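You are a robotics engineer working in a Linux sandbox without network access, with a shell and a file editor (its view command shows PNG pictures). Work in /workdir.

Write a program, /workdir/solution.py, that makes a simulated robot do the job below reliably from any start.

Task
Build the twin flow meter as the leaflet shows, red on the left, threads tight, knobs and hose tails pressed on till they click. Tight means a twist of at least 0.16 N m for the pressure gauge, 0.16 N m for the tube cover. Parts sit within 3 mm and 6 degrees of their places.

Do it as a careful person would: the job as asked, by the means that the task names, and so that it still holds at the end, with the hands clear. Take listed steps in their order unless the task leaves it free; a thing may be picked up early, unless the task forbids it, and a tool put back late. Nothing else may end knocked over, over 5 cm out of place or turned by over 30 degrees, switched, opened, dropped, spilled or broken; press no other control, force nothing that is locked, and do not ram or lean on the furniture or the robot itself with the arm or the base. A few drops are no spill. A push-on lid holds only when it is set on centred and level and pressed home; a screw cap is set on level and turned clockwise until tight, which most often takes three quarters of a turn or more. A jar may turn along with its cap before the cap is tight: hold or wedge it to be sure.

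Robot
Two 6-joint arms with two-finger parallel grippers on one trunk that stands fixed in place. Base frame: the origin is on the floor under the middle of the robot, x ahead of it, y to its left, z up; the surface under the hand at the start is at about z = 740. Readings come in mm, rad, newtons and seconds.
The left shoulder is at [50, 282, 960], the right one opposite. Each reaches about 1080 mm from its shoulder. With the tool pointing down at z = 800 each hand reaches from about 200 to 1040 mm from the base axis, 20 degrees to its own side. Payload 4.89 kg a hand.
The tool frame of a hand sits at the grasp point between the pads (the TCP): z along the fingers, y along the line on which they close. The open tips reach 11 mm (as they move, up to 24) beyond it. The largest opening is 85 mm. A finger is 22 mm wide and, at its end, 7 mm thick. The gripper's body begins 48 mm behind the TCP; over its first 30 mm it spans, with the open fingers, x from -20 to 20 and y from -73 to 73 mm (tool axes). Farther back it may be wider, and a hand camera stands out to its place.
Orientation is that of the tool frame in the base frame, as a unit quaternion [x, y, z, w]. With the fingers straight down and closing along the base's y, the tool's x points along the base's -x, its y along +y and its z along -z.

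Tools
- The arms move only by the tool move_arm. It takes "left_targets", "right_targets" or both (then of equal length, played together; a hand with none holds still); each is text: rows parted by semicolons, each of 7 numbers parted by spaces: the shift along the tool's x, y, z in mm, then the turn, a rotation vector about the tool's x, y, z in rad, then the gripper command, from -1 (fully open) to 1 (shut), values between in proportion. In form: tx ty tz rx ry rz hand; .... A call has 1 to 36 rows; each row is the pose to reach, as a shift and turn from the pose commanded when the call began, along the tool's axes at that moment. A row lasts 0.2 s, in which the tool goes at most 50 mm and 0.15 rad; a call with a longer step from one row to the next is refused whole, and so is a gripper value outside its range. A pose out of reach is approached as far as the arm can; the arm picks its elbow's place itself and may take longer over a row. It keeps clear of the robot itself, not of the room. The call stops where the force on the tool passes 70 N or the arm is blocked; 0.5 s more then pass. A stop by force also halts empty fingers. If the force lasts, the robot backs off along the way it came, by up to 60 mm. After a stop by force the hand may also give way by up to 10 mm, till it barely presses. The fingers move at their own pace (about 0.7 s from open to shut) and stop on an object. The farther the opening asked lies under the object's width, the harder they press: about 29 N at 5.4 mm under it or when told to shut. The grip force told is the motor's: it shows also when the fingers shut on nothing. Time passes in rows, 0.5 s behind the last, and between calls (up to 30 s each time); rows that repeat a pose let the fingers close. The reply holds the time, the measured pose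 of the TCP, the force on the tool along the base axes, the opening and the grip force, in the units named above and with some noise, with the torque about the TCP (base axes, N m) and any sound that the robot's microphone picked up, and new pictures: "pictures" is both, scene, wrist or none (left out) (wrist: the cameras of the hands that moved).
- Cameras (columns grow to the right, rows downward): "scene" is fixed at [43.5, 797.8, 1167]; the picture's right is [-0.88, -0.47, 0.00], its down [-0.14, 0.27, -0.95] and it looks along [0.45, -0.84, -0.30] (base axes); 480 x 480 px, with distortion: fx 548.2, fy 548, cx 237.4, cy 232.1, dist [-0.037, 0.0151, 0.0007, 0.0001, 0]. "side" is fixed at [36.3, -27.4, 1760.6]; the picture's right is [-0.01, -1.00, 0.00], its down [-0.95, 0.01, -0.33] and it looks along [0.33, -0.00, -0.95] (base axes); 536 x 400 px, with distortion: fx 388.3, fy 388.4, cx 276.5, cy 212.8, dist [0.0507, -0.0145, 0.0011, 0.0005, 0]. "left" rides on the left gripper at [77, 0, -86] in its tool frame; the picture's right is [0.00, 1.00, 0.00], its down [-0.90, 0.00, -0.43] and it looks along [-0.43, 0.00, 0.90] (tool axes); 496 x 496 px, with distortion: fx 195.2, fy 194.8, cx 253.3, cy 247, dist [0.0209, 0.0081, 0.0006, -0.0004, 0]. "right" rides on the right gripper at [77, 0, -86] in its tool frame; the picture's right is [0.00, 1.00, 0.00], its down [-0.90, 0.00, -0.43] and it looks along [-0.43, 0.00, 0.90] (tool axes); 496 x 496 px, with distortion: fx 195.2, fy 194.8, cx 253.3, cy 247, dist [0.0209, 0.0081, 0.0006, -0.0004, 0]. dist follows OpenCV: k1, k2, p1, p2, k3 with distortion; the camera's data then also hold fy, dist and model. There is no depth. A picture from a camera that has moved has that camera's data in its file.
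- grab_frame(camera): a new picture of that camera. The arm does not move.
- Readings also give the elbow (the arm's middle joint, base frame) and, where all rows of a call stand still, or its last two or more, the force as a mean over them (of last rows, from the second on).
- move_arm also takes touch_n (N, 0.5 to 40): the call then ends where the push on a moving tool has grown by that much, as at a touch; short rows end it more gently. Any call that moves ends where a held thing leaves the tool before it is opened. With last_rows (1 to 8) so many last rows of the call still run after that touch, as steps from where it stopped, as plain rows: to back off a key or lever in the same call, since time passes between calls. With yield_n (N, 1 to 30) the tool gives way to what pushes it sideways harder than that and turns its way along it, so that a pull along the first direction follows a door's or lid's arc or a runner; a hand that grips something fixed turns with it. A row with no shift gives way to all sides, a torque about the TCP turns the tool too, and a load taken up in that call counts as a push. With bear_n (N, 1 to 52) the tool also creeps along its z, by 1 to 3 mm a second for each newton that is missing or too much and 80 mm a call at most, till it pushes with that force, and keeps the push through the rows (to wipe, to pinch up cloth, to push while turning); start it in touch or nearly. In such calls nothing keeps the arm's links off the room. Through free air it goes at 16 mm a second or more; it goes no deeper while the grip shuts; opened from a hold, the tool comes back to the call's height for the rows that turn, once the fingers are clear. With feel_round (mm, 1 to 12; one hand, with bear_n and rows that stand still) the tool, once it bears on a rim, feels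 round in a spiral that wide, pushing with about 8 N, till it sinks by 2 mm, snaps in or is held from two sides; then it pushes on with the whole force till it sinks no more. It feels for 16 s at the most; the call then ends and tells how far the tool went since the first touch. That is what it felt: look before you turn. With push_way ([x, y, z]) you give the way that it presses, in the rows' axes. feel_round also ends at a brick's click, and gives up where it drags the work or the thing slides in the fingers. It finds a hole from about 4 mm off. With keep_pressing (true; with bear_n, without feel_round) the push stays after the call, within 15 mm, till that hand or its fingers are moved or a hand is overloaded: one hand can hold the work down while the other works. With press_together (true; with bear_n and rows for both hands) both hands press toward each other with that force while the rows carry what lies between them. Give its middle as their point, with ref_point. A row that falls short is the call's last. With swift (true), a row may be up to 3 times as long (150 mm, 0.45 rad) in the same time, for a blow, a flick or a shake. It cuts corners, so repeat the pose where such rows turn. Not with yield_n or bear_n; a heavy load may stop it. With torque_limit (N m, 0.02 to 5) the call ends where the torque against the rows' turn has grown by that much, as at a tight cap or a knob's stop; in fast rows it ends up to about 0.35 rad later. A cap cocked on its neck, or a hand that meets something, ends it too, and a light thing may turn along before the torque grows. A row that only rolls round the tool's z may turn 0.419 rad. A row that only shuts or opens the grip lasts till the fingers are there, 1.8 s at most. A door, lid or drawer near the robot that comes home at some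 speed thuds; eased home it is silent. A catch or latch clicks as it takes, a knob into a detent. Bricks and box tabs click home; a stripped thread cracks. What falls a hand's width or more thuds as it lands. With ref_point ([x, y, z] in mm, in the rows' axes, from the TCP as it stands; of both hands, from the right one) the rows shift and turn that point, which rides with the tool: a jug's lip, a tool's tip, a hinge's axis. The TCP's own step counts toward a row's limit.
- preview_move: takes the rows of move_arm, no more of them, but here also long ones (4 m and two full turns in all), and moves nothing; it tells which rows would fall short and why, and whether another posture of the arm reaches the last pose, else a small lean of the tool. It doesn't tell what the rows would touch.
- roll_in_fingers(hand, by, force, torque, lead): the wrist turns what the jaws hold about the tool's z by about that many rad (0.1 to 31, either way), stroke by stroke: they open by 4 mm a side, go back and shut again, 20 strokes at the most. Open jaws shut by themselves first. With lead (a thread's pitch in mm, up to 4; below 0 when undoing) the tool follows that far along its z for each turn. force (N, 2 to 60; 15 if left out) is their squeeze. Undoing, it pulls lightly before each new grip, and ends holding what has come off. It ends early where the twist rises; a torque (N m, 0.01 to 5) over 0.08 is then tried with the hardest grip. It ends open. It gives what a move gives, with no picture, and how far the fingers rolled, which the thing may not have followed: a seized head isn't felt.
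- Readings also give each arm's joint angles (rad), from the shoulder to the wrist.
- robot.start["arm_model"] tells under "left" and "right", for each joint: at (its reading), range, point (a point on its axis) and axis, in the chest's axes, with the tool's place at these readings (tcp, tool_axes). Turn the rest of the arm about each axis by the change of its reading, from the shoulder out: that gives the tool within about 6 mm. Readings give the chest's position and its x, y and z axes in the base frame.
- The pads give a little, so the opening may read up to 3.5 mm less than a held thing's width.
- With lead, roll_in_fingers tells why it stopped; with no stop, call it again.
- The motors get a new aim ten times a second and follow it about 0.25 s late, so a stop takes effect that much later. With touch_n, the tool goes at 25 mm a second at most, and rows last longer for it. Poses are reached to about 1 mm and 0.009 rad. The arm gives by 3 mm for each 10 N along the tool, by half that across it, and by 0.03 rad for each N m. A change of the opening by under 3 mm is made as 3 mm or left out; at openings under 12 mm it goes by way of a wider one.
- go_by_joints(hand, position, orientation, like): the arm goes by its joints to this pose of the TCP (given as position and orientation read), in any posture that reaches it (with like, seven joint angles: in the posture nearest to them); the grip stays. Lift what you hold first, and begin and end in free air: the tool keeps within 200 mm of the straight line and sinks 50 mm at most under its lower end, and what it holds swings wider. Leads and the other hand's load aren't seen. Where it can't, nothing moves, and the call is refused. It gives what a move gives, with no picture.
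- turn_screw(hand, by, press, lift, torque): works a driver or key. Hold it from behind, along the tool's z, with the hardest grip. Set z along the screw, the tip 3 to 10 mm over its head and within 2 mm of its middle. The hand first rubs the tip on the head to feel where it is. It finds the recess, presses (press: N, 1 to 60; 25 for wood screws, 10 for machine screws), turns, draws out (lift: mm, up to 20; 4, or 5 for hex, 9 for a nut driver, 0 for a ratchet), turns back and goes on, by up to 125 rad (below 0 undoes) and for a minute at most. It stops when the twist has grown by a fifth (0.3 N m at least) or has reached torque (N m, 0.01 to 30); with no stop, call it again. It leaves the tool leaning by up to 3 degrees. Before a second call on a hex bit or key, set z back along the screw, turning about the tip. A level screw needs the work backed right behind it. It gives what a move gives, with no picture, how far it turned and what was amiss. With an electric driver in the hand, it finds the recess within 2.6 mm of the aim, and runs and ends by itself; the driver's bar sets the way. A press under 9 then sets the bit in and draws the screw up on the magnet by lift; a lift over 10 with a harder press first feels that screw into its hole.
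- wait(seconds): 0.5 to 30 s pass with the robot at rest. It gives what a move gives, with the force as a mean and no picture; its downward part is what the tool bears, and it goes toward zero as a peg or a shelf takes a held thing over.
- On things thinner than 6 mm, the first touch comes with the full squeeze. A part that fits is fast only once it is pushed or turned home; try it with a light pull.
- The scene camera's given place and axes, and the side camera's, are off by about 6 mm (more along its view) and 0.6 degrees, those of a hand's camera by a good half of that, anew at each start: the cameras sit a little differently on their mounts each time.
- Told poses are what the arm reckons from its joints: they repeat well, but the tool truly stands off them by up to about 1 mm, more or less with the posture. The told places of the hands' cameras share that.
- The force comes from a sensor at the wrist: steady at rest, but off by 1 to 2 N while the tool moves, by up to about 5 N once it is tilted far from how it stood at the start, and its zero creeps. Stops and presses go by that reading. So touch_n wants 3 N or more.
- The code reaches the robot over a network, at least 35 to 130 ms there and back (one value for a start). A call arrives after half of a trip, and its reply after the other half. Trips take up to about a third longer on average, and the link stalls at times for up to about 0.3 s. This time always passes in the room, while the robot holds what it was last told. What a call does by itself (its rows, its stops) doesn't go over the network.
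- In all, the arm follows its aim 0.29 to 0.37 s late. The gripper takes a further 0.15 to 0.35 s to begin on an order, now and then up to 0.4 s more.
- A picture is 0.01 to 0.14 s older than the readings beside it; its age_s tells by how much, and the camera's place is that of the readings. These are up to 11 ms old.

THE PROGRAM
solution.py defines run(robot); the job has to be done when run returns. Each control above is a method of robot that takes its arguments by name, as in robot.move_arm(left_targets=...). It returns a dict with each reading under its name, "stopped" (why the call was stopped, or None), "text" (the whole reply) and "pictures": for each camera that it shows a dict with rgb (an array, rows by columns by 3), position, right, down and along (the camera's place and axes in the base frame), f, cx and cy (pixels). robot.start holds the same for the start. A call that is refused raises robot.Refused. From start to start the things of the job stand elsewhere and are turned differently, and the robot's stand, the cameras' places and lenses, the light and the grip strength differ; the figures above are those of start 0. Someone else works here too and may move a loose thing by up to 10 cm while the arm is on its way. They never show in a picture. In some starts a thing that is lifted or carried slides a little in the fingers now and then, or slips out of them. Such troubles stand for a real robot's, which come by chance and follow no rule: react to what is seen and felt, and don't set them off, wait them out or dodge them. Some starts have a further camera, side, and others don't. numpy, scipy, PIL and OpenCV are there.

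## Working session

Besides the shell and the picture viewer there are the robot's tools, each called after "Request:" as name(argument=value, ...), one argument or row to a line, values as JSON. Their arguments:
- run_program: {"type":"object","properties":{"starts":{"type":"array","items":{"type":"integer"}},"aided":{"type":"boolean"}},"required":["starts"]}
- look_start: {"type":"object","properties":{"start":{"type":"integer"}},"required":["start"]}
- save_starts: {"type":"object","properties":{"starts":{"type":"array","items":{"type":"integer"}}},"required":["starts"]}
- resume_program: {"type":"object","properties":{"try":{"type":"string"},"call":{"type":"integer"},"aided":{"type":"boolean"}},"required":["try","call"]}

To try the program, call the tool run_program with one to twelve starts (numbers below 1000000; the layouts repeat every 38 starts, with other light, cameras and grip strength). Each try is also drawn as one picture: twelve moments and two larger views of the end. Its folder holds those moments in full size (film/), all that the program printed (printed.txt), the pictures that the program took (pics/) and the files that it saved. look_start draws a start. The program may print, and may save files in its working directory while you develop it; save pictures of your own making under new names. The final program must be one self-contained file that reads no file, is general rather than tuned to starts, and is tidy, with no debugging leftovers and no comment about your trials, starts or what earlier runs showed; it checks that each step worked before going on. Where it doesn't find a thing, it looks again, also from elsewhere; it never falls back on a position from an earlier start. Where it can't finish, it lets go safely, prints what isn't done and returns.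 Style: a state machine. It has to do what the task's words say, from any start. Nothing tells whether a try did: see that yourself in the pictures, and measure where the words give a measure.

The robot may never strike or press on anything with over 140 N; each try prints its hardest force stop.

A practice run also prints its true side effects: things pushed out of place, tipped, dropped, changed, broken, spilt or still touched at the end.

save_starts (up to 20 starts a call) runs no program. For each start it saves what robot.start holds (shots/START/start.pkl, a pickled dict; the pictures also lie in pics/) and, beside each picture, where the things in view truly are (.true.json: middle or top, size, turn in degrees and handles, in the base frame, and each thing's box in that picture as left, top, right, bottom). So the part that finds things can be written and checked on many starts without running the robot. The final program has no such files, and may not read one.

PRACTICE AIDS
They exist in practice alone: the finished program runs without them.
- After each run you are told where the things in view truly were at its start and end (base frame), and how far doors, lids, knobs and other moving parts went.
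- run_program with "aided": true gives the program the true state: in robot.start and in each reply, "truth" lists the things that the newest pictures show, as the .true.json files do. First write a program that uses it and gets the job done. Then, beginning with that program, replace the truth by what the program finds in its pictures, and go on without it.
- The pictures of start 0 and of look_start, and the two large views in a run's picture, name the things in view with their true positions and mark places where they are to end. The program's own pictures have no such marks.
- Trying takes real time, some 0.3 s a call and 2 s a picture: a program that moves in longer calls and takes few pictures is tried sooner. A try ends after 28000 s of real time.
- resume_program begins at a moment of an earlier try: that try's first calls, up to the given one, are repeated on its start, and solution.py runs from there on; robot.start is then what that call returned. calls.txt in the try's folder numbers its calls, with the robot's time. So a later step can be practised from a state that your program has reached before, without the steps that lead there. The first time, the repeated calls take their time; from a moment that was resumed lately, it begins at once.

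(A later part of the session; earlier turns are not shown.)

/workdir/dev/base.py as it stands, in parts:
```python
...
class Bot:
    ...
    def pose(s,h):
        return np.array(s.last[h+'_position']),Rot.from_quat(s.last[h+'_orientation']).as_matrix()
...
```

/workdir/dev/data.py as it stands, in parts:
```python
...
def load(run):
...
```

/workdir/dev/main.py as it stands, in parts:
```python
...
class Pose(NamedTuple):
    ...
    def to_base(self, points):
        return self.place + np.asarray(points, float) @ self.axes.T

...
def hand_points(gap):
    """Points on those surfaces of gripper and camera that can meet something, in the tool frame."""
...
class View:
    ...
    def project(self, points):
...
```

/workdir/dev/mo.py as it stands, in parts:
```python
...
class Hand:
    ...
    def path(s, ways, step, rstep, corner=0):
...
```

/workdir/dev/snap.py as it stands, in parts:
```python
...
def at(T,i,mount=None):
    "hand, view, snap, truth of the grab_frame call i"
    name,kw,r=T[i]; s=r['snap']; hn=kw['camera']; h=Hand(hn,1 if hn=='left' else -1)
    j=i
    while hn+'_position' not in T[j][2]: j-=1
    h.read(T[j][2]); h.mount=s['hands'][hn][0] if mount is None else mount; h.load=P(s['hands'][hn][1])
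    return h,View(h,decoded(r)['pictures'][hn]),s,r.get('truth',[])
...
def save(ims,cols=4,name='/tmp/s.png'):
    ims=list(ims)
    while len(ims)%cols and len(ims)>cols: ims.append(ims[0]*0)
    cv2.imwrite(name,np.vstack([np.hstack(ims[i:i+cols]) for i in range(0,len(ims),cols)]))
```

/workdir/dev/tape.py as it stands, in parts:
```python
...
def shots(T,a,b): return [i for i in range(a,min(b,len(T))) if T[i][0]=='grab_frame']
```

```bash
cd /workdir && cat dev/trace.py dev/x_port.py dev/try.sh dev/build.sh dev/lg.sh dev/tape.py dev/snap.py dev/ed.py dev/replay.py; cat /tmp/mem.py; ls runs | tail -20; df -h /workdir | tail -1
```

```text
# ---- development tracer (not part of the final file)
import pickle as _pickle, time as _time, traceback as _tb
_NAMES={'pressure gauge':GAUGE,'tube cover':COVER,'red valve knob':RED_KNOB,'green valve knob':GREEN_KNOB,'flow tube':TUBE,'hose tail':TAIL,'sintered filter':FILTER,'red float':RED_FLOAT,'green float':GREEN_FLOAT}
def _r(v,n=1): return np.round(np.asarray(v,float),n).tolist()
def _pp(p): return p and (p.kind.name,p.foot.copy(),p.axis.copy(),float(p.quality))
def _snap(j,state):
    b=j.bench
    return dict(state=state,step=len(STEPS)-len(j.steps),hands={h.name:(h.mount.copy(),_pp(h.load)) for h in j.arms.hands},block=b and block_state(b.block),mat=b and tuple(b.mat),
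        loose=b and [_pp(p) for p in b.loose],part=_pp(j.part),entered=j.progress.entered,fastened=j.progress.fastened)
class _Spy:
    def __init__(s,robot):
        s.robot=robot; s.start=robot.start; s.Refused=robot.Refused; s.log=open('log.txt','w',buffering=1); s.tape=open('tape.pkl','wb'); s.n=0; s.t=0; s.truth=[]; s.shots=0; s.state=None
        s.keep('start',{},robot.start)
    def say(s,*a): print(*a,file=s.log)
    def keep(s,name,kw,r):
        r=dict(r); j=s.__dict__.get('job')
        if name=='grab_frame' and j: r['snap']=_snap(j,s.state)
        r['pictures']={k:dict(p,rgb=cv2.imencode('.png',p['rgb'][:376])[1]) for k,p in (r.get('pictures') or {}).items() if name!='start'}
        _pickle.dump((name,kw,r),s.tape); s.tape.flush()
    def __getattr__(s,name):
        def call(**kw):
            s.n+=1
            try: r=getattr(s.robot,name)(**kw)
            except s.Refused as e: s.say('    REFUSED',name,e); s.keep(name,kw,{'refused':str(e)}); raise
            s.keep(name,kw,r); s.t=r.get('time_s',s.t)
            if name=='grab_frame': s.truth=r.get('truth',[]); s.shots+=1
            if name=='preview_move' and 'fall short' in r['text']: s.say('    #%d preview:'%s.n,r['text'][r['text'].index('fall short')-15:][:200].replace('\n',' '))
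            if name=='move_arm':
                o={k:v for k,v in kw.items() if 'targets' not in k and k not in('swift','push_way')}
                notes=[l[:110] for l in r['text'].splitlines() if l.startswith(('heard','stopped')) or 'went since' in l or 'out of reach' in l]
                notes=[l.replace('the force on the tool changed by as much as was asked','touch').split('; the comm')[0] for l in notes]
                for h in ('left','right'):
                    if h+'_targets' in kw:
                        s.say('    #%d %.1f %s%d %s w%.1f F%s Tz%.2f'%(s.n,s.t,h[0],kw[h+'_targets'].count(';')+1,_r(r[h+'_position']),r[h+'_width'],_r(r[h+'_contact_force'],0),r[h+'_wrist_torque'][2]),o or '',*notes)
            return r
        return call
    def err(s,p):
        T=[t for t in s.truth if _NAMES.get(t['name']) is p.kind]
        if not T: return 'no truth'
        t=min(T,key=lambda t:norm(p.middle-t['centre'])); return 'err%s lean %.0f/%s'%(_r(p.middle-t['centre']),p.lean,t['tilt'])
def _wrap(obj,name,after):
    f=getattr(obj,name)
    def g(*a,**k):
        r=f(*a,**k); after(r,*a); return r
    setattr(obj,name,g)
def run(robot):
    global slipped_load,seated_height
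    spy=_Spy(robot); job=Job(spy); spy.job=job; say=spy.say; depth=[0]
    def traced(state,f):
        def g():
            if depth[0]: return f()
            say('%s %s #%d t%.0f pic%d %s'%(state.name,job.step if job.steps else '',spy.n,spy.t,spy.shots,job.hand.name if job.hand else '')); depth[0]=1; spy.state=state.name
            try: return f()
            except Trouble as e: say('  TROUBLE',e); raise
            except Exception: say(_tb.format_exc()); raise
            finally: depth[0]=0
        return g
    def grasp(g): return g and '%s c%.0f tilt%.0f w%.0f+%.0f'%(g.purpose.name,g.cost,degrees_between(g.pose.axes[:,2],-UP),g.width,g.gap-g.width)
    _wrap(job,'map',lambda r:say('  block',_r(block_state(job.bench.block)),'found',[(p.kind.name,_r(p.middle-job.middle,0),round(p.lean),round(float(p.quality),2)) for p in job.bench.loose]))
    _wrap(job,'choose',lambda r:job.steps and say('  chose',job.hand.name,grasp(job.grasp),_r(job.part.middle-job.middle,0)))
    _wrap(job,'inspect',lambda r:say('  seen q%.2f'%job.part.quality,spy.err(job.part),grasp(job.grasp)))
    _wrap(job,'locate_block',lambda r,v:say('  block',_r(block_state(job.bench.block)[[0,1,3]]),'q%.2f'%fit_edges([v],block_outline,block_state(job.bench.block),(.01,)*4,(1.5,)).quality))
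    old=slipped_load
    def slipped_load(hand,view,slides):
        p=old(hand,view,slides); say('  load',spy.err(hand.load.carried_to(hand.pose)),*(('SLIPPED q%.2f'%p.quality,_r(p.foot-hand.load.foot),spy.err(p.carried_to(hand.pose))) if p else ())); return p
    old2=seated_height
    def seated_height(step,block,view):
        r=old2(step,block,view); say('  seated',r,spy.err(step.part(step.home).carried_to(block))); return r
    for st in State:
        if st is not State.DONE: setattr(job,st.name.lower(),traced(st,getattr(job,st.name.lower())))
    if 'SETUP' in globals(): SETUP(job)
    job.run(); say('END t%.0f'%spy.t,'left to do',len(job.steps))
def SETUP(job):
    old=job.map
    def once():
        r=old(); job.map=old
        steps=job.steps; job.steps=[STEPS[4]]; job.look_at_seat(0.5); job.steps=steps
        return r
    job.map=once
#!/bin/bash
# solution.py = program + tracer (+ optional extra file)
cd /workdir && bash dev/build.sh && cat dev/main.py dev/trace.py $1 > solution.py && python3 -c "import solution" && wc -l dev/main.py
#!/bin/bash
cd /workdir && cat src/[a-z]_*.py > dev/main.py && python3 -c "import ast;ast.parse(open('dev/main.py').read())"
#!/bin/bash
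# lg.sh RUN_start : log without move lines, one line per state
grep -v '^    #' /workdir/runs/$1/log.txt | sed 's/np.float64//g' | awk '/^[A-Z]/{printf "\n%s",$0; next}{printf " |%s",$0}' | sed 's/  */ /g' | cut -c1-${2:-260}
"""Load a run's tape: list of (name, kwargs, reply) with pictures decoded lazily."""
import pickle, cv2, numpy as np, sys
sys.path.insert(0,'/workdir/dev')
def load(run):
    out=[]
    with open(f'/workdir/runs/{run}/tape.pkl','rb') as f:
        while True:
            try: out.append(pickle.load(f))
            except (EOFError,pickle.UnpicklingError): break
    return out
def rgb(p):
    im=cv2.imdecode(p['rgb'],1); full=np.zeros((496,496,3),np.uint8); full[:len(im)]=im; return full
def decoded(r):
    r=dict(r); r['pictures']={k:dict(p,rgb=rgb(p)) for k,p in (r.get('pictures') or {}).items()}; return r
def sheet(run, calls, name='/tmp/s.png', crop=None, scale=1, cols=3):
    T=load(run) if isinstance(run,str) else run; ims=[]
    for c in calls:
        for p in T[c][2]['pictures'].values():
            im=rgb(p)[:376,:,::-1]
            if crop: im=im[crop[1]:crop[3],crop[0]:crop[2]]
            im=cv2.resize(im,None,fx=scale,fy=scale,interpolation=cv2.INTER_CUBIC).copy(); cv2.putText(im,str(c),(3,14),0,.5,(255,0,255),1); ims.append(im)
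    while len(ims)%cols and len(ims)>cols: ims.append(ims[0]*0)
    cv2.imwrite(name,np.vstack([np.hstack(ims[i:i+cols]) for i in range(0,len(ims),cols)]))
def shots(T,a,b): return [i for i in range(a,min(b,len(T))) if T[i][0]=='grab_frame']
"""Rebuild views / parts from a tape's snapshots with the present program."""
import sys; sys.path.insert(0,'/workdir/dev')
from tape import *
import main as M
from main import *
KINDS={k.name:k for k in (RED_KNOB,GREEN_KNOB,RED_FLOAT,GREEN_FLOAT,FILTER,TAIL,GAUGE,TUBE,COVER)}
TN={'pressure gauge':GAUGE,'tube cover':COVER,'red valve knob':RED_KNOB,'green valve knob':GREEN_KNOB,'flow tube':TUBE,'hose tail':TAIL,'sintered filter':FILTER,'red float':RED_FLOAT,'green float':GREEN_FLOAT}
def P(t): return t and Part(KINDS[t[0]],t[1].copy(),t[2].copy(),t[3])
def r1(v,n=1): return np.round(np.asarray(v,float),n).tolist()
def at(T,i,mount=None):
    "hand, view, snap, truth of the grab_frame call i"
    name,kw,r=T[i]; s=r['snap']; hn=kw['camera']; h=Hand(hn,1 if hn=='left' else -1)
    j=i
    while hn+'_position' not in T[j][2]: j-=1
    h.read(T[j][2]); h.mount=s['hands'][hn][0] if mount is None else mount; h.load=P(s['hands'][hn][1])
    return h,View(h,decoded(r)['pictures'][hn]),s,r.get('truth',[])
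def bench_of(s):
    b=Bench(block_pose(s['block']),Pose(*s['mat'])); b.loose=[P(p) for p in s['loose']]; b.mounted=[st.part(st.home) for st in STEPS[:s['step']]]; return b
def true_of(p,truth):
    L=[t for t in truth if TN.get(t['name']) is p.kind]
    return min(L,key=lambda t:norm(p.middle-t['centre'])) if L else None
def overlay(view,parts,centre,half=45,scale=4,text='',extra=None):
    c=view.project(np.array(centre,float)); x0,y0=np.round(c-half).astype(int)
    im=cv2.warpAffine(np.clip(view.image,0,255).astype(np.uint8),np.float32([[scale,0,-x0*scale+(scale-1)/2],[0,scale,-y0*scale+(scale-1)/2]]),(2*half*scale,)*2,flags=cv2.INTER_CUBIC)[:,:,::-1].copy()
    def dot(px,col):
        for u,v in px: cv2.circle(im,(int((u-x0)*scale+(scale-1)/2),int((v-y0)*scale+(scale-1)/2)),1,col,-1)
    for p,col in zip(parts,((255,0,255),(0,255,255),(255,255,0))):
        o=part_outline(p,view); dot(view.project(o.points[o.weights>0.05]),col)
    if extra is not None: dot(view.project(extra),(0,0,255))
    cv2.putText(im,text,(3,14),0,.45,(255,255,255),1); return im
def save(ims,cols=4,name='/tmp/s.png'):
    ims=list(ims)
    while len(ims)%cols and len(ims)>cols: ims.append(ims[0]*0)
    cv2.imwrite(name,np.vstack([np.hstack(ims[i:i+cols]) for i in range(0,len(ims),cols)]))
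def sub(path, old, new):
    path='/workdir/src/'+path if not path.startswith('/') else path
    s=open(path).read(); assert s.count(old)==1,(path,old,s.count(old)); open(path,'w').write(s.replace(old,new))
def between(path, a, b, new):
    "replace from a up to (not including) b; b None = to the end"
    path='/workdir/src/'+path if not path.startswith('/') else path
    s=open(path).read(); assert s.count(a)==1,(path,a,s.count(a)); i=s.index(a); j=s.index(b,i+1) if b else len(s)
    open(path,'w').write(s[:i]+new+s[j:])
"""replay.py RUN : runs the run's own program on its tape with the present tracer, and rewrites tape + log in /tmp/replay/RUN"""
import sys,os,re,types; sys.path.insert(0,'/workdir/dev')
from tape import *
run=sys.argv[1]; T=load(run); src=open(f'/workdir/runs/{run}/solution.py').read()
src=src[:src.index('# ---- development tracer')]+open('/workdir/dev/trace.py').read()
m=types.ModuleType('sol'); sys.modules['sol']=m; exec(compile(src,'sol','exec'),m.__dict__)
class Fake:
    class Refused(Exception): pass
    start=T[0][2]; n=0
    def __getattr__(s,name):
        def call(**kw):
            s.n+=1; nm,k,r=T[s.n]; assert nm==name,(s.n,nm,name)
            if 'refused' in r: raise s.Refused(r['refused'])
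            return decoded(r)
        return call
os.makedirs(f'/tmp/replay/{run}',exist_ok=True); os.chdir(f'/tmp/replay/{run}'); m.run(Fake())
os.replace('tape.pkl',f'/workdir/runs/{run}/tape.pkl')
import sys,os,resource,types; sys.path.insert(0,'/workdir/dev')
from tape import *
run=sys.argv[1]; T=load(run); src=open(f'/workdir/runs/{run}/solution.py').read()
m=types.ModuleType('sol'); sys.modules['sol']=m; exec(compile(src,'sol','exec'),m.__dict__)
class Fake:
    class Refused(Exception): pass
    start=T[0][2]; n=0
    def __getattr__(s,name):
        def call(**kw):
            s.n+=1
            if s.n>=len(T): os._exit(0)
            return decoded(T[s.n][2])
        return call
os.makedirs('/tmp/replay/x',exist_ok=True); os.chdir('/tmp/replay/x'); m.run(Fake())
011_start156
011_start160
011_start161
011_start162
011_start163
011_start164
011_start166
011_start167
012_start0
012_start1
012_start6
012_start7
013_start43
013_start46
013_start47
013_start49
013_start52
013_start55
013_start67
013_start75
/dev/vda        252G  3.5G   78G   5% /
```

```bash
cd /workdir && cat dev/t_close.py dev/t_find.py dev/data.py dev/blk.py dev/t_check.py; ls runs/013_start43; python3 -c "
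import json
d=json.load(open('start0/pics/000_left.json'));print(d)"
```

```text
import sys,collections; sys.path.insert(0,'/workdir/dev')
from snap import *
def cases(run):
    T=load(run); S=shots(T,0,99999); mounts={h:m for h,(m,_) in T[S[-1]][2]['snap']['hands'].items()}; hands={}; survey=[]; group=[]; last=None
    for i in S:
        s=T[i][2]['snap']; hn=T[i][1]['camera']; h,v,s,tr=at(T,i,mounts[hn]); v.hand=hands.setdefault(hn,h)
        if s['state']=='FIND_BLOCK' and last!='FIND_BLOCK': survey=[]
        if s['state'] in('FIND_BLOCK','SURVEY','CALIBRATE'): survey.append(v)
        if group and (s['state']!='INSPECT' or len(group)==3): yield group,survey_then; group=[]
        if s['state']=='INSPECT': group.append((i,v,s,tr)); survey_then=list(survey) if any(norm(p[1]-s['part'][1])<1 for p in first_loose(T,S,i)) else []
        last=s['state']
def first_loose(T,S,i):
    k=max(j for j in S if j<i and T[j][2]['snap']['state'] in('SURVEY','CALIBRATE')); k=min(j for j in S if j>k); return T[k][2]['snap']['loose']
if __name__=='__main__':
  R=collections.defaultdict(list)
  for run in sys.argv[1:]:
    for g,survey in cases(run):
        i,v,s,tr=g[0]; b=bench_of(s); p=P(s['part']); p.seen_in=survey; b.loose=[p]
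        try: q=b.look_closer(p,[x[1] for x in g])
        except Trouble as e: print(run,i,e); continue
        t=true_of(q,g[-1][3]+tr); e=q.middle-t['centre']; R[q.kind.name.split()[-1]+(' up' if t['tilt']<5 else ' down')].append([*e,q.lean-t['tilt'],q.quality])
        if norm(e)>2.5 or abs(q.lean-t['tilt'])>5: print(run,i,q.kind.name,r1(e),round(q.lean),t['tilt'],round(q.quality,2))
  for k in sorted(R): a=np.array(R[k]); print(k,len(a),'rms',r1(np.sqrt(np.mean(a[:,:4]**2,0))),'q',r1([a[:,4].min(),a[:,4].mean()],2))
  a=np.vstack(list(R.values())); print('all',r1(np.sqrt(np.mean(a[:,:4]**2,0)),2))
import sys,time; sys.path.insert(0,'/workdir/dev')
from data import *; from main import *
import main
from vw import sheet
K={'pressure gauge':GAUGE,'tube cover':COVER,'red valve knob':RED_KNOB,'green valve knob':GREEN_KNOB,'flow tube':TUBE,'hose tail':TAIL,'sintered filter':FILTER,'red float':RED_FLOAT,'green float':GREEN_FLOAT}
ALL=[RED_KNOB,GREEN_KNOB,TAIL,TAIL,FILTER,GAUGE,TUBE,TUBE,RED_FLOAT,GREEN_FLOAT,COVER,COVER]
def crop(p,v,size=160,dots=True):
    o=part_outline(p,v); px=v.project(o.points); c=(px.min(0)+px.max(0))/2; w=max(np.ptp(px,axis=0).max()*0.75,14); k=size/(2*w)
    A=np.array([[k,0,size/2-k*c[0]],[0,k,size/2-k*c[1]]]); im=cv2.warpAffine(np.clip(v.image,0,255).astype(np.uint8),A,(size,size),flags=cv2.INTER_CUBIC)
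    for q,wt in zip(px,o.weights):
        if wt>0 and dots: cv2.circle(im,tuple(np.round(A@[*q,1]).astype(int)),1,(255,0,255),-1)
    return im
def run(r):
    d=load(r); O=d['trueO']; V=d['views']('survey','roll'); t0=time.process_time()
    block=block_pose(np.array([*O,0])); B=Bench(block,find_mat(V,block))
    cands=[]; un=B.credit
    def spy(p):
        u=un(p); p.score=u+p.kind.least_quality
        if all(p is not c for c in cands): cands.append(p)
        return u
    B.credit=spy; B.find_parts(V,ALL); del B.credit; t1=time.process_time(); B.map_clutter(V); t2=time.process_time()
    pickle.dump((B.block,B.mat,[(p.kind.name,p.foot,p.axis,p.quality) for p in B.loose],B.clutter),open('/tmp/bench_%d.pkl'%d['start'],'wb'))
    out=[]; ims=[]; lab=[]; rows=[]
    for name,kind in K.items():
        T=[t for t in d['parts'] if t['name']==name]; good=[]
        for t in T:
            c=np.array(t['centre']); near=[p for p in B.loose if p.kind is kind and norm(p.middle-c)<14]
            if near: p=near[0]; e=norm(p.middle-c); dl=abs(p.lean-t['tilt']); good.append((p.quality,e,dl))
            else: good.append((0,99,99)); out.append(name+' MISS')
            if near and (e>4.5 or dl>12): out.append('%s q%.2f e%.1f l%.0f'%(name,p.quality,e,dl)); ims.append(crop(p,nearest_views(V,p.middle,1)[0])); lab.append('%d %.2f'%(d['start'],p.quality))
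        bad=sorted([p for p in cands if p.kind is kind and all(norm(p.middle-t['centre'])>=14 for t in T)],key=lambda p:-p.score); bq=max(bad[0].score,0) if bad else 0
        if bad and bq>min(g[0] for g in good)-0.1: out.append('%s %.2f x%.2f%s l%.0f'%(name,min(g[0] for g in good),bq,(bad[0].middle-O).round().astype(int).tolist(),bad[0].lean)); ims.append(crop(bad[0],nearest_views(V,bad[0].middle,1)[0])); lab.append('%d x%.2f'%(d['start'],bq))
        rows+=[(kind.name,*g,bq) for g in good]
    return d['start'],(round(t1-t0),round(t2-t1)),out,ims,lab,rows
if __name__=='__main__':
    from multiprocessing import Pool
    cv2.setNumThreads(1)
    R=Pool(2).map(run,sys.argv[1:] or RUNS,1)
    for r in R: print(*r[:2],' | '.join(r[2]))
    rows=sum((r[5] for r in R),[])
    for k in K.values():
        a=np.array([r[1:] for r in rows if r[0]==k.name]); print('%-12s q min %.2f med %.2f e med %.1f lean med %.1f false max %.2f med %.2f'%(k.name,a[:,0].min(),np.median(a[:,0]),np.median(a[:,1]),np.median(a[:,2]),a[:,3].max(),np.median(a[:,3])))
    ims=sum((r[3] for r in R),[])[:60]
    if ims: sheet(ims,8,'/tmp/a.png',sum((r[4] for r in R),[]))
"offline data: views with the run's final calibration"
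import pickle,glob,sys,cv2,numpy as np,json
sys.path.insert(0,'/workdir/dev')
import main as M
RUNS=sorted(glob.glob('/workdir/runs/01[01]_start*'))
def load(run):
    if not run.startswith('/'): run=[r for r in RUNS if r.endswith('start'+run)][0]
    d=pickle.load(open(run+'/data.pkl','rb')); d['run']=run; d['start']=int(run.split('start')[1])
    H={n:M.Hand(n,s) for n,s in (('left',1),('right',-1))}
    for n in H: H[n].mount=d['mount'][n]
    def view(s):
        h=H[s['hand']]; h.pose=M.Pose(s['p'],s['R']); h.width=s['width']
        rgb=s['rgb']
        if rgb.ndim<3: rgb=np.pad(cv2.imdecode(rgb,1),((0,96),(0,0),(0,0)))
        v=M.View(h,dict(s,rgb=rgb)); v.tag=s['tag']; return v
    d['hands']=H; d['view']=view
    d['views']=lambda *tags:[view(s) for s in d['shots'] if s['tag'] in tags]
    u=[t['centre'] for t in d['T'] if t['name']=='flow tube'][0]
    d['trueO']=np.array([u[0]-128,u[1]-110 if (u[1]-110)%50==0 else u[1]+110,786.])
    return d
if __name__=='__main__':
    for r in RUNS:
        d=load(r); print(d['start'],*[((d['block'][n][:3]-d['trueO']).round(1).tolist(),round(d['block'][n][3],2)) for n in ('left','right')],len(d['parts']),[l.split()[-2][:4] for l in open(r+'/log.txt') if l.startswith(('left','right')) and len(l.split()[-1])<6])
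"""where the block (truth) moved during runs"""
import sys; sys.path.insert(0,'/workdir/dev')
from tape import *
for run in sys.argv[1:]:
    T=load(run); last=None; out=[]
    for i in shots(T,0,99999):
        r=T[i][2]; b=[t for t in r.get('truth',[]) if t['name']=='flow meter block']
        if not b: continue
        c=np.array([*b[0]['centre'][:2],b[0]['yaw']])
        if last is not None and np.abs(c-last[1]).max()>1.1: out.append(f"{last[0]}-{i} {r['snap']['state']}{r['snap']['step']} {(c-last[1]).tolist()}")
        last=i,c
    print(run,out)
import sys,collections; sys.path.insert(0,'/workdir/dev')
from snap import *
R=collections.defaultdict(list)
for run in sys.argv[1:]:
    T=load(run)
    for i in shots(T,0,9999):
        s=T[i][2]['snap']
        if s['state']!='CHECK': continue
        h,v,s,tr=at(T,i); blk=block_pose(fit_edges([v],block_outline,s['block'],(3,3,.01,2),(5,3,2,1.5)).state)
        for k,st in enumerate(STEPS):
            if st.fastening is Fastening.DROP: continue
            p=st.part(st.home).carried_to(blk)
            if not v.shows(p.at(np.array([0,p.kind.length]))).all() or norm((h.pose.place-p.foot)[:2])>70: continue
            t=true_of(p,tr); there=bool(t and norm(p.middle-t['centre'])<8)
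            if there and k<s['step'] and st.kind is TUBE: continue
            hs=np.arange(st.home-3,st.entered+4,.5); feet=blk.to_base([(st.x,st.y,z) for z in hs])
            q=likeness(st.kind,feet,np.resize(UP,feet.shape),[v],1.2)[1]
            R[st.kind.name.split()[-1],there].append((round(float(q.max()),2),float(hs[q.argmax()]-st.home)))
for k in sorted(R): a=np.array(R[k]); print(k,len(a),'q',r1(np.percentile(a[:,0],[0,10,50,90,100]),2),'dz',r1(np.percentile(a[:,1],[0,10,50,90,100])))
calls.txt
film
film.png
log.txt
pics
printed.txt
solution.py
tape.pkl
{'position': [543.3, 245.7, 1159.8], 'right': [-0.0001, 1.0, -0.0015], 'down': [0.9031, 0.0007, 0.4295], 'along': [0.4295, -0.0013, -0.9031], 'f': 195.2, 'cx': 253.3, 'cy': 247.0, 'fy': 194.8, 'dist': [0.0209, 0.0081, 0.0006, -0.0004, 0], 'model': 'radial', 'age_s': 0.041}
```

```bash
cd /workdir && grep -n "" runs/013_start52/log.txt | awk -F: '$1>0' | grep -n "TROUBLE" | head -20; awk '/^CHOOSE.*filter/{f=1} f{print; n++} n>45{exit}' runs/013_start52/log.txt | cut -c1-220
```

```text
113:113:  TROUBLE the hands met on the way in
190:190:  TROUBLE the fingers did not shut on the hose tail
274:274:  TROUBLE the fingers met something on the way in
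288:288:  TROUBLE the fingers met something on the way in
302:302:  TROUBLE the fingers met something on the way in
316:316:  TROUBLE the fingers met something on the way in
320:320:  TROUBLE found no filter that can be taken
326:326:  TROUBLE a pose was out of reach
329:329:  TROUBLE a pose was out of reach
332:332:  TROUBLE a pose was out of reach
335:335:  TROUBLE a pose was out of reach
338:338:  TROUBLE a pose was out of reach
341:341:  TROUBLE a pose was out of reach
345:345:  TROUBLE a pose was out of reach
CHOOSE filter #267 t329 pic83 right
    #268 332.2 r7 [452.4, -599.4, 1000.8] w85.1 F[-0.0, -0.0, 1.0] Tz0.02 
  chose left MOVE c133 tilt30 w11+10 [88.0, 218.0, -41.0]
INSPECT filter #269 t332 pic83 left
    #271 334.2 l6 [341.6, 252.2, 899.1] w20.3 F[-0.0, -0.0, -0.0] Tz0.01 
    #274 336.6 l3 [481.1, 232.2, 900.3] w20.3 F[-1.0, 0.0, -0.0] Tz0.00 
    #276 338.6 l6 [412.2, 237.5, 803.3] w20.3 F[-1.0, -6.0, 20.0] Tz-0.07 
  seen q0.71 err[-0.2, 0.6, 0.1] lean 90/90 MOVE c127 tilt30 w11+10
PICK filter #278 t339 pic86 left
    #279 340.2 l1 [411.9, 235.3, 802.7] w20.7 F[-1.0, -10.0, 32.0] Tz-0.19 
    #280 341.2 l8 [412.0, 235.4, 802.8] w20.3 F[0.0, 0.0, 3.0] Tz-0.01 {'touch_n': 4.0} stopped in row 2 (left hand): touch
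  TROUBLE the fingers met something on the way in
RECOVER filter #280 t341 pic86 left
    #281 343.6 l4 [415.3, 257.4, 841.1] w20.3 F[-0.0, 0.0, 0.0] Tz0.01 
CHOOSE filter #281 t344 pic86 left
    #282 346.8 l9 [450.0, 600.1, 999.5] w20.3 F[-0.0, -0.0, -0.0] Tz0.01 
  chose right MOVE c127 tilt30 w11+10 [89.0, 218.0, -41.0]
INSPECT filter #283 t347 pic86 right
    #285 350.7 r11 [343.8, 249.5, 899.4] w21.3 F[-0.0, -0.0, 0.0] Tz0.01 
    #288 352.1 r3 [480.8, 234.6, 899.6] w21.3 F[-0.0, 0.0, 0.0] Tz-0.01 
    #290 354.1 r6 [411.3, 237.0, 803.5] w21.3 F[-2.0, -5.0, 16.0] Tz-0.07 
  seen q0.68 err[0.1, -0.8, 0.1] lean 90/90 MOVE c127 tilt30 w11+10
PICK filter #292 t354 pic89 right
    #293 355.6 r1 [411.5, 236.9, 803.4] w20.7 F[-5.0, -8.0, 28.0] Tz-0.01 
    #294 356.7 r8 [411.7, 236.9, 803.5] w20.7 F[-2.0, -2.0, 3.0] Tz-0.01 {'touch_n': 4.0} stopped in row 2 (right hand): touch
  TROUBLE the fingers met something on the way in
RECOVER filter #294 t357 pic89 right
    #295 359.1 r4 [413.5, 260.1, 842.3] w21.3 F[-0.0, 1.0, -1.0] Tz0.02 
CHOOSE filter #295 t359 pic89 right
    #296 363.2 r13 [450.4, -599.9, 1000.2] w21.3 F[-1.0, 1.0, 0.0] Tz0.00 
  chose left MOVE c136 tilt30 w11+10 [89.0, 217.0, -41.0]
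INSPECT filter #297 t363 pic89 left
    #299 365.4 l6 [474.9, 183.0, 899.7] w20.3 F[-0.0, 0.0, 0.0] Tz0.01 
    #302 366.9 l3 [336.9, 200.3, 899.8] w20.3 F[-0.0, 0.0, 1.0] Tz0.00 
    #304 368.9 l6 [412.7, 234.6, 802.9] w20.7 F[-0.0, -6.0, 18.0] Tz-0.09 
  seen q0.70 err[-1.0, -0.8, 0.1] lean 90/90 MOVE c132 tilt30 w11+10
PICK filter #306 t369 pic92 left
    #307 370.4 l1 [412.5, 236.2, 802.8] w20.7 F[-2.0, -11.0, 35.0] Tz-0.17 
    #308 371.4 l8 [412.8, 236.5, 802.7] w20.3 F[-0.0, -1.0, 3.0] Tz-0.02 {'touch_n': 4.0} stopped in row 2 (left hand): touch
  TROUBLE the fingers met something on the way in
RECOVER filter #308 t371 pic92 left
    #309 372.9 l4 [414.7, 258.4, 841.5] w20.3 F[-0.0, -0.0, 0.0] Tz0.01 
CHOOSE filter #309 t373 pic92 left
    #310 376.3 l10 [451.0, 600.7, 999.2] w20.3 F[-0.0, -0.0, 0.0] Tz0.00 
  chose right MOVE c139 tilt30 w11+10 [88.0, 217.0, -41.0]
INSPECT filter #311 t376 pic92 right
```

```bash
cd /workdir && bash dev/lg.sh 013_start49 200 | tail -42; cat runs/013_start49/printed.txt | tail -15
```

```text
CHECK left red float #320 t392 pic73 right | block [321.6, -49.7, -0.1] q0.79 | seated 22 err[0.7, 0.3, -0.1] lean 0/0
CHOOSE right green float #322 t394 pic74 right | chose right SEAT c8 tilt0 w10+10 [92.0, 63.0, -27.0]
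INSPECT right green float #323 t394 pic74 right | seen q0.64 err[1.1, -0.2, -0.1] lean 0/0 SEAT c7 tilt0 w10+10
PICK right green float #332 t401 pic77 right
SEAT right green float #336 t407 pic77 right | block [321.4, -49.7, -0.1] q0.86 | load err[1.0, 0.8, 0.0] lean 0/0
RELEASE right green float #341 t412 pic78 right
CHECK right green float #343 t415 pic78 right | block [321.3, -49.4, -0.0] q0.81 | seated 22 err[0.3, 0.6, -0.1] lean 0/0
CHOOSE left tube cover #345 t417 pic79 right | chose right SEAT c3 tilt0 w36+10 [121.0, -174.0, 16.0]
INSPECT left tube cover #346 t417 pic79 right | seen q0.34 err[1.4, -0.0, 0.4] lean 0/0 SEAT c3 tilt0 w36+10
PICK left tube cover #355 t422 pic82 right
SEAT left tube cover #359 t430 pic82 right | block [321.4, -49.3, 0.1] q0.91 | load err[1.1, 1.1, 4.0] lean 0/1 | block [321.6, -49.5, 0.2] q0.86 | load err[0.9, 0.9, 4.1] lean 0/1 | TROUBLE the left 
RECOVER left tube cover #368 t445 pic84 right
SEAT left tube cover #368 t445 pic84 right | TROUBLE the block is not where it was
RECOVER left tube cover #374 t451 pic85 right
SEAT left tube cover #374 t451 pic85 right | TROUBLE the block is not where it was
RECOVER left tube cover #380 t458 pic86 right
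SEAT left tube cover #380 t458 pic86 right | TROUBLE the block is not where it was
RECOVER left tube cover #386 t464 pic87 right
SEAT left tube cover #386 t464 pic87 right | TROUBLE the block is not where it was
RECOVER left tube cover #392 t471 pic88 right
SET_DOWN left tube cover #392 t471 pic88 right
CHOOSE left tube cover #397 t479 pic88 right | chose right SEAT c3 tilt0 w36+10 [0.0, -164.0, 15.0]
INSPECT left tube cover #398 t479 pic88 right | seen q0.40 err[1.4, 0.0, -9.6] lean 0/0 SEAT c3 tilt0 w36+10
PICK left tube cover #407 t484 pic91 right
SEAT left tube cover #411 t492 pic91 right | TROUBLE the block is not where it was
RECOVER left tube cover #414 t495 pic92 right
SEAT left tube cover #414 t495 pic92 right | TROUBLE the block is not where it was
RECOVER left tube cover #420 t502 pic93 right
SEAT left tube cover #420 t502 pic93 right | TROUBLE the block is not where it was
RECOVER left tube cover #426 t509 pic94 right
SEAT left tube cover #426 t509 pic94 right | TROUBLE the block is not where it was
RECOVER left tube cover #432 t516 pic95 right
SEAT left tube cover #432 t516 pic95 right | TROUBLE the block is not where it was
RECOVER left tube cover #438 t522 pic96 right
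SET_DOWN left tube cover #438 t522 pic96 right
CHOOSE left tube cover #443 t530 pic96 right | chose right SEAT c3 tilt0 w36+10 [-20.0, -165.0, 16.0]
INSPECT left tube cover #444 t530 pic96 right | seen q0.34 err[1.8, -0.2, 0.4] lean 0/0 SEAT c3 tilt0 w36+10
PICK left tube cover #453 t536 pic99 right
SEAT left tube cover #457 t543 pic99 right | TROUBLE the block is not where it was
GIVE_UP left tube cover #460 t546 pic100 right
FINISH left tube cover #465 t554 pic100 right
END t557 left to do 2
seat: the left tube cover did not go in
seat: the block is not where it was
seat: the block is not where it was
seat: the block is not where it was
seat: the block is not where it was
seat: the block is not where it was
seat: the block is not where it was
seat: the block is not where it was
seat: the block is not where it was
seat: the block is not where it was
seat: the block is not where it was
Not done: left tube cover, right tube cover
```

```bash
cd /workdir && export OMP_NUM_THREADS=1 OPENBLAS_NUM_THREADS=1; cat > /tmp/a.py <<'E'
import sys; sys.path.insert(0,'/workdir/dev')
from snap import *
T=load('013_start52')
ims=[]
for i in (272,275,277):
    print(i,T[i][0])
S=shots(T,269,279); print(S)
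h,v,s,tr=at(T,S[-1])
print(h.pose)
pts=h.pose.to_base(hand_points(20))
for i in S:
    h2,v,s,tr=at(T,i); im=cv2.resize(np.clip(v.image[:376],0,255).astype(np.uint8)[:,:,::-1],None,fx=1.3,fy=1.3).copy()
    if i!=S[-1]:
        for u,w in v.project(pts[pts[:,2]<h.pose.place[2]+70])*1.3: cv2.circle(im,(int(u),int(w)),1,(255,0,255),-1)
    ims.append(im)
for t in tr: print(t['name'],t['centre'],t.get('size'),t.get('tilt'))
save(ims,3)
E
python3 /tmp/a.py; sed -n '/^SEAT left tube cover #359/,/^RECOVER left tube cover #374/p' runs/013_start49/log.txt | cut -c1-250
```

```text
272 grab_frame
275 grab_frame
277 grab_frame
[272, 275, 277]
Pose(place=array([412.2, 237.5, 803.3]), axes=array([[-0.13314967, -0.98929971, -0.05964262],
       [-0.86205306,  0.14529595, -0.48554466],
       [ 0.48901502, -0.01323501, -0.87217495]]))
sintered filter [409.0, 217.0, 745.0] [11.0, 11.0, 18.0] 90
flow tube [448.0, 110.0, 792.0] [18.0, 18.0, 85.0] 0
red float [392.0, -155.0, 759.0] [10.0, 10.0, 18.0] 0
flow tube [448.0, -110.0, 792.0] [18.0, 18.0, 85.0] 0
green float [467.0, 215.0, 749.0] [10.0, 10.0, 18.0] 0
pressure gauge [445.0, 0.0, 775.0] [50.0, 50.0, 42.0] 0
tube cover [440.0, 175.0, 801.0] [39.0, 39.0, 103.0] 0
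red valve knob [288.0, 46.0, 803.0] [27.0, 27.0, 18.0] 0
hose tail [291.0, -87.0, 811.0] [16.0, 19.0, 46.0] 0
tube cover [264.0, -162.0, 769.0] [39.0, 39.0, 103.0] 91
green valve knob [290.0, -44.0, 803.0] [27.0, 27.0, 18.0] 0
hose tail [287.0, 89.0, 811.0] [16.0, 19.0, 46.0] 0
push-on nozzle [431.0, 261.0, 780.0] [26.0, 26.0, 60.0] 3
heavy contact tip [365.0, 310.0, 769.0] [10.0, 10.0, 30.0] 0
wire liner [440.0, 330.0, 794.0] [8.0, 8.0, 89.0] 0
gas diffuser [325.0, 257.0, 756.0] [19.0, 19.0, 12.0] 0
SEAT left tube cover #359 t430 pic82 right
    #361 432.8 r9 [345.2, 16.4, 980.4] w36.4 F[-1.0, -0.0, -1.0] Tz0.01 
  block [321.4, -49.3, 0.1] q0.91
  load err[1.1, 1.1, 4.0] lean 0/1
    #363 433.8 r1 [345.8, 16.7, 975.1] w36.4 F[-1.0, 0.0, 0.0] Tz0.00 
    #364 437.3 r14 [346.1, 17.2, 906.5] w36.4 F[-1.0, 0.0, -0.0] Tz-0.01 {'touch_n': 4.0}
  block [321.6, -49.5, 0.2] q0.86
  load err[0.9, 0.9, 4.1] lean 0/1
    #366 438.3 r1 [345.4, 17.0, 900.2] w36.4 F[-0.0, 0.0, -0.0] Tz0.00 
    #367 440.0 r6 [345.4, 17.0, 892.3] w36.4 F[-1.0, 0.0, -0.0] Tz0.02 {'touch_n': 4.0} stopped in row 5 (right hand): touch
    #368 444.8 r2 [345.3, 16.9, 892.2] w36.4 F[-0.0, 1.0, 0.0] Tz-0.02 {'bear_n': 8, 'feel_round': 4} the right tool went since the first touch: [-0.1, -0.1, 0.0] stopped in row 2 (right hand): it sank and bears again, or is held from two sides
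  TROUBLE the left tube cover did not go in
RECOVER left tube cover #368 t445 pic84 right
SEAT left tube cover #368 t445 pic84 right
    #370 447.2 r8 [293.6, -50.3, 899.3] w36.4 F[-1.0, -0.0, -1.0] Tz0.01 
    #371 448.9 r10 [293.6, -49.2, 889.6] w36.4 F[-0.0, 0.0, 0.0] Tz0.00 {'touch_n': 4.0} stopped in row 6 (right hand): touch
    #373 451.1 r7 [345.1, 16.5, 986.2] w36.4 F[-1.0, -0.0, -0.0] Tz0.00 
  TROUBLE the block is not where it was
RECOVER left tube cover #374 t451 pic85 right
```

View /tmp/s.png

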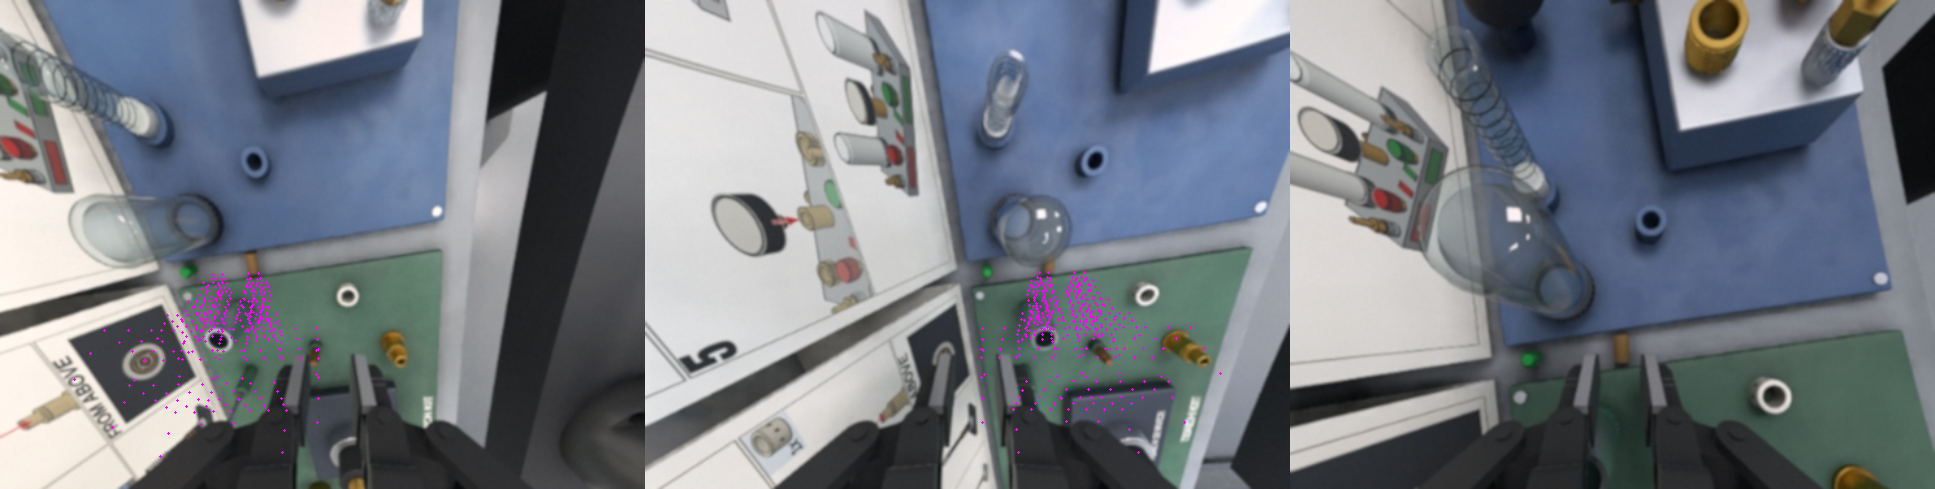

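```bash
cd /workdir && cat dev/t_plan.py dev/layouts.py; grep -n "\.colour(\|\.image" src/*.py | cut -c1-170; python3 -c "
import json,glob
d=json.load(open(glob.glob('shots/14/pics/*side.true.json')[0] if glob.glob('shots/14/pics/*side.true.json') else glob.glob('shots/14/pics/*.true.json')[0]));print(str(d)[:900])"; ls shots/14/pics
```

```text
import sys,time,glob,pickle; sys.path.insert(0,'/workdir/dev')
from main import *
KN={k.name:k for k in (GAUGE,COVER,RED_KNOB,GREEN_KNOB,TUBE,TAIL,FILTER,RED_FLOAT,GREEN_FLOAT)}
ORDER=[RED_KNOB,GREEN_KNOB,TAIL,TAIL,FILTER,GAUGE,TUBE,TUBE,RED_FLOAT,GREEN_FLOAT,COVER,COVER]
def why(B,g):
    S=B.solids(g.pose.place,1e9); pts=g.pose.to_base(hand_points(round(g.gap))); gaps=np.array([s(pts).min() for s in S])
    N=['plate','leaf','table','blue','green','yellow']+['hold']*7+['block']*2+['fit']*9+[p.kind.name[-4:] for p in B.parts()]
    return ' '+','.join('%s%.1f'%(N[i],gaps[i]) for i in gaps.argsort() if gaps[i]<2.8)+(' i%.0f'%B.intrusion(pts) if B.intrusion(pts)>1 else '')
for f in sorted(glob.glob('/tmp/bench_*.pkl')):
    bl,mat,parts,cl=pickle.load(open(f,'rb')); B=Bench(bl,mat); B.clutter=cl; B.loose=[Part(KN[n],a,b,q) for n,a,b,q in parts]
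    H=Hand('left',1),Hand('right',-1)
    for h in H: h.pose=Pose(np.array([450,200.*h.side,950]),downward())
    out=[]; t0=time.process_time()
    for k in ORDER:
        c=[p for p in B.loose if p.kind is k]
        if not c: continue
        p=c[0]
        G=[next(ranked_grasps(B,h,p),None) for h in H]; g=min((g for g in G if g),key=lambda g:g.cost,default=None)
        if g is None: out.append('%s NONE'%k.name)
        elif g.cost>(38 if g.purpose is Purpose.PASS_ON else 20): out.append('%s l%.0f %s %.0f t%.0f w%.0f+%.0f'%(k.name,p.lean,g.purpose.name,g.cost,degrees_between(g.pose.axes[:,2],-UP),g.width,g.gap-g.width)+why(B,g))
        B.loose.remove(p)
    print(f[11:-4],int(f[11:-4])%38,'%.0fs'%(time.process_time()-t0),' | '.join(out))
import json,glob,numpy as np
NAMES={'red valve knob':'Kr','green valve knob':'Kg','hose tail':'T','sintered filter':'F','pressure gauge':'G','flow tube':'U','red float':'Fr','green float':'Fg','tube cover':'C'}
def layout(s):
    T={}
    for f in glob.glob(f'/workdir/shots/{s}/pics/*.true.json'):
        for t in json.load(open(f))['things']: T[(t['name'],tuple(t['centre']))]=t
    T=list(T.values())
    u=[t['centre'] for t in T if t['name']=='flow tube'][0]
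    O=np.array([u[0]-128,u[1]-110 if (u[1]-110)%50==0 else u[1]+110,786.])
    return O,T
if __name__=='__main__':
  for s in range(38):
    O,T=layout(s); out=[]
    for n,k in NAMES.items():
        for t in T:
            if t['name']==n and k!='U':
                c=np.array(t['centre'])-O
                out.append('%s(%d,%d,%d%s)'%(k,c[0],c[1],t['centre'][2]-740,'' if t['tilt']==0 else ' t%d y%d'%(t['tilt'],t['yaw'])))
    print(s,O[:2].astype(int).tolist(),' '.join(out))
src/d_views.py:46:        self.image = self.balanced(picture["rgb"].astype(np.float32))
src/d_views.py:80:            hsv = cv2.cvtColor(cv2.GaussianBlur(self.image, (0, 0), 0.6) / 255, cv2.COLOR_RGB2HSV)
src/d_views.py:105:    colours = sum(sample(view.image, line + k * along[:, None], cv2.INTER_CUBIC) for k in (-0.7, 0, 0.7)) / 3
src/d_views.py:110:        inside, outside = (sample(view.colour(name), line[which, 2:-2] + k * across[which, None]) for k in (-1.5, 1.5))
src/d_views.py:191:        _, _, stats, middles = cv2.connectedComponentsWithStats(np.uint8(sample(view.colour(name), pixels) > 0.5))
src/e_parts.py:54:        around = sample(view.image, outer)
src/e_parts.py:55:        change = sample(view.image, inner) - around
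src/e_parts.py:63:                inside, outside = (sample(view.colour(name), pixels[:, which]) for pixels in (inner, outer))
src/e_parts.py:139:            inner, outer = (sample(view.image, view.project(points)).max(1) for points in (middle, knob.foot + ring))
src/e_parts.py:172:        return step.home if kind is FILTER or sample(view.colour(kind.widest.colour), view.project(top)).mean() > 0.3 else None
src/e_parts.py:191:        return sum(sample(view.colour(colour), pixels) * weight
src/f_bench.py:82:        image = np.log(cv2.GaussianBlur(view.image, (0, 0), 1.0) + 15)
src/f_bench.py:88:            examples = sample(tint, pixels)[sample(view.colour(name), pixels) > 0.3]
src/f_bench.py:92:        return np.float32(plain & smooth & (view.image.max(2) > 45))
{'time_s': 0.0, 'things': [{'name': 'sintered filter', 'centre': [409.0, 217.0, 745.0], 'size': [11.0, 11.0, 18.0], 'yaw': 174.0, 'tilt': 90, 'foot_top_z': [738.0, 753.0], 'box': [215, 255, 222, 261]}, {'name': 'flow tube', 'centre': [448.0, 110.0, 792.0], 'size': [18.0, 18.0, 85.0], 'yaw': -90.0, 'tilt': 0, 'foot_top_z': [750.0, 835.0], 'box': [257, 230, 267, 270]}, {'name': 'red float', 'centre': [392.0, -155.0, 759.0], 'size': [10.0, 10.0, 18.0], 'yaw': 58.0, 'tilt': 0, 'foot_top_z': [750.0, 768.0], 'box': [318, 345, 326, 359]}, {'name': 'flow tube', 'centre': [448.0, -110.0, 792.0], 'size': [18.0, 18.0, 85.0], 'yaw': -90.0, 'tilt': 0, 'foot_top_z': [750.0, 835.0], 'box': [328, 280, 342, 327]}, {'name': 'green float', 'centre': [467.0, 215.0, 749.0], 'size': [10.0, 10.0, 18.0], 'yaw': 150.0, 'tilt': 0, 'foot_top_z': [740.0, 758.0]}, {'name': 'pressure gauge', 'centre': [445.0, 0.0, 77
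000_left.json
000_left.png
000_left.true.json
000_right.json
000_right.png
000_right.true.json
000_scene.json
000_scene.png
000_scene.true.json
000_side.json
000_side.png
000_side.true.json
```

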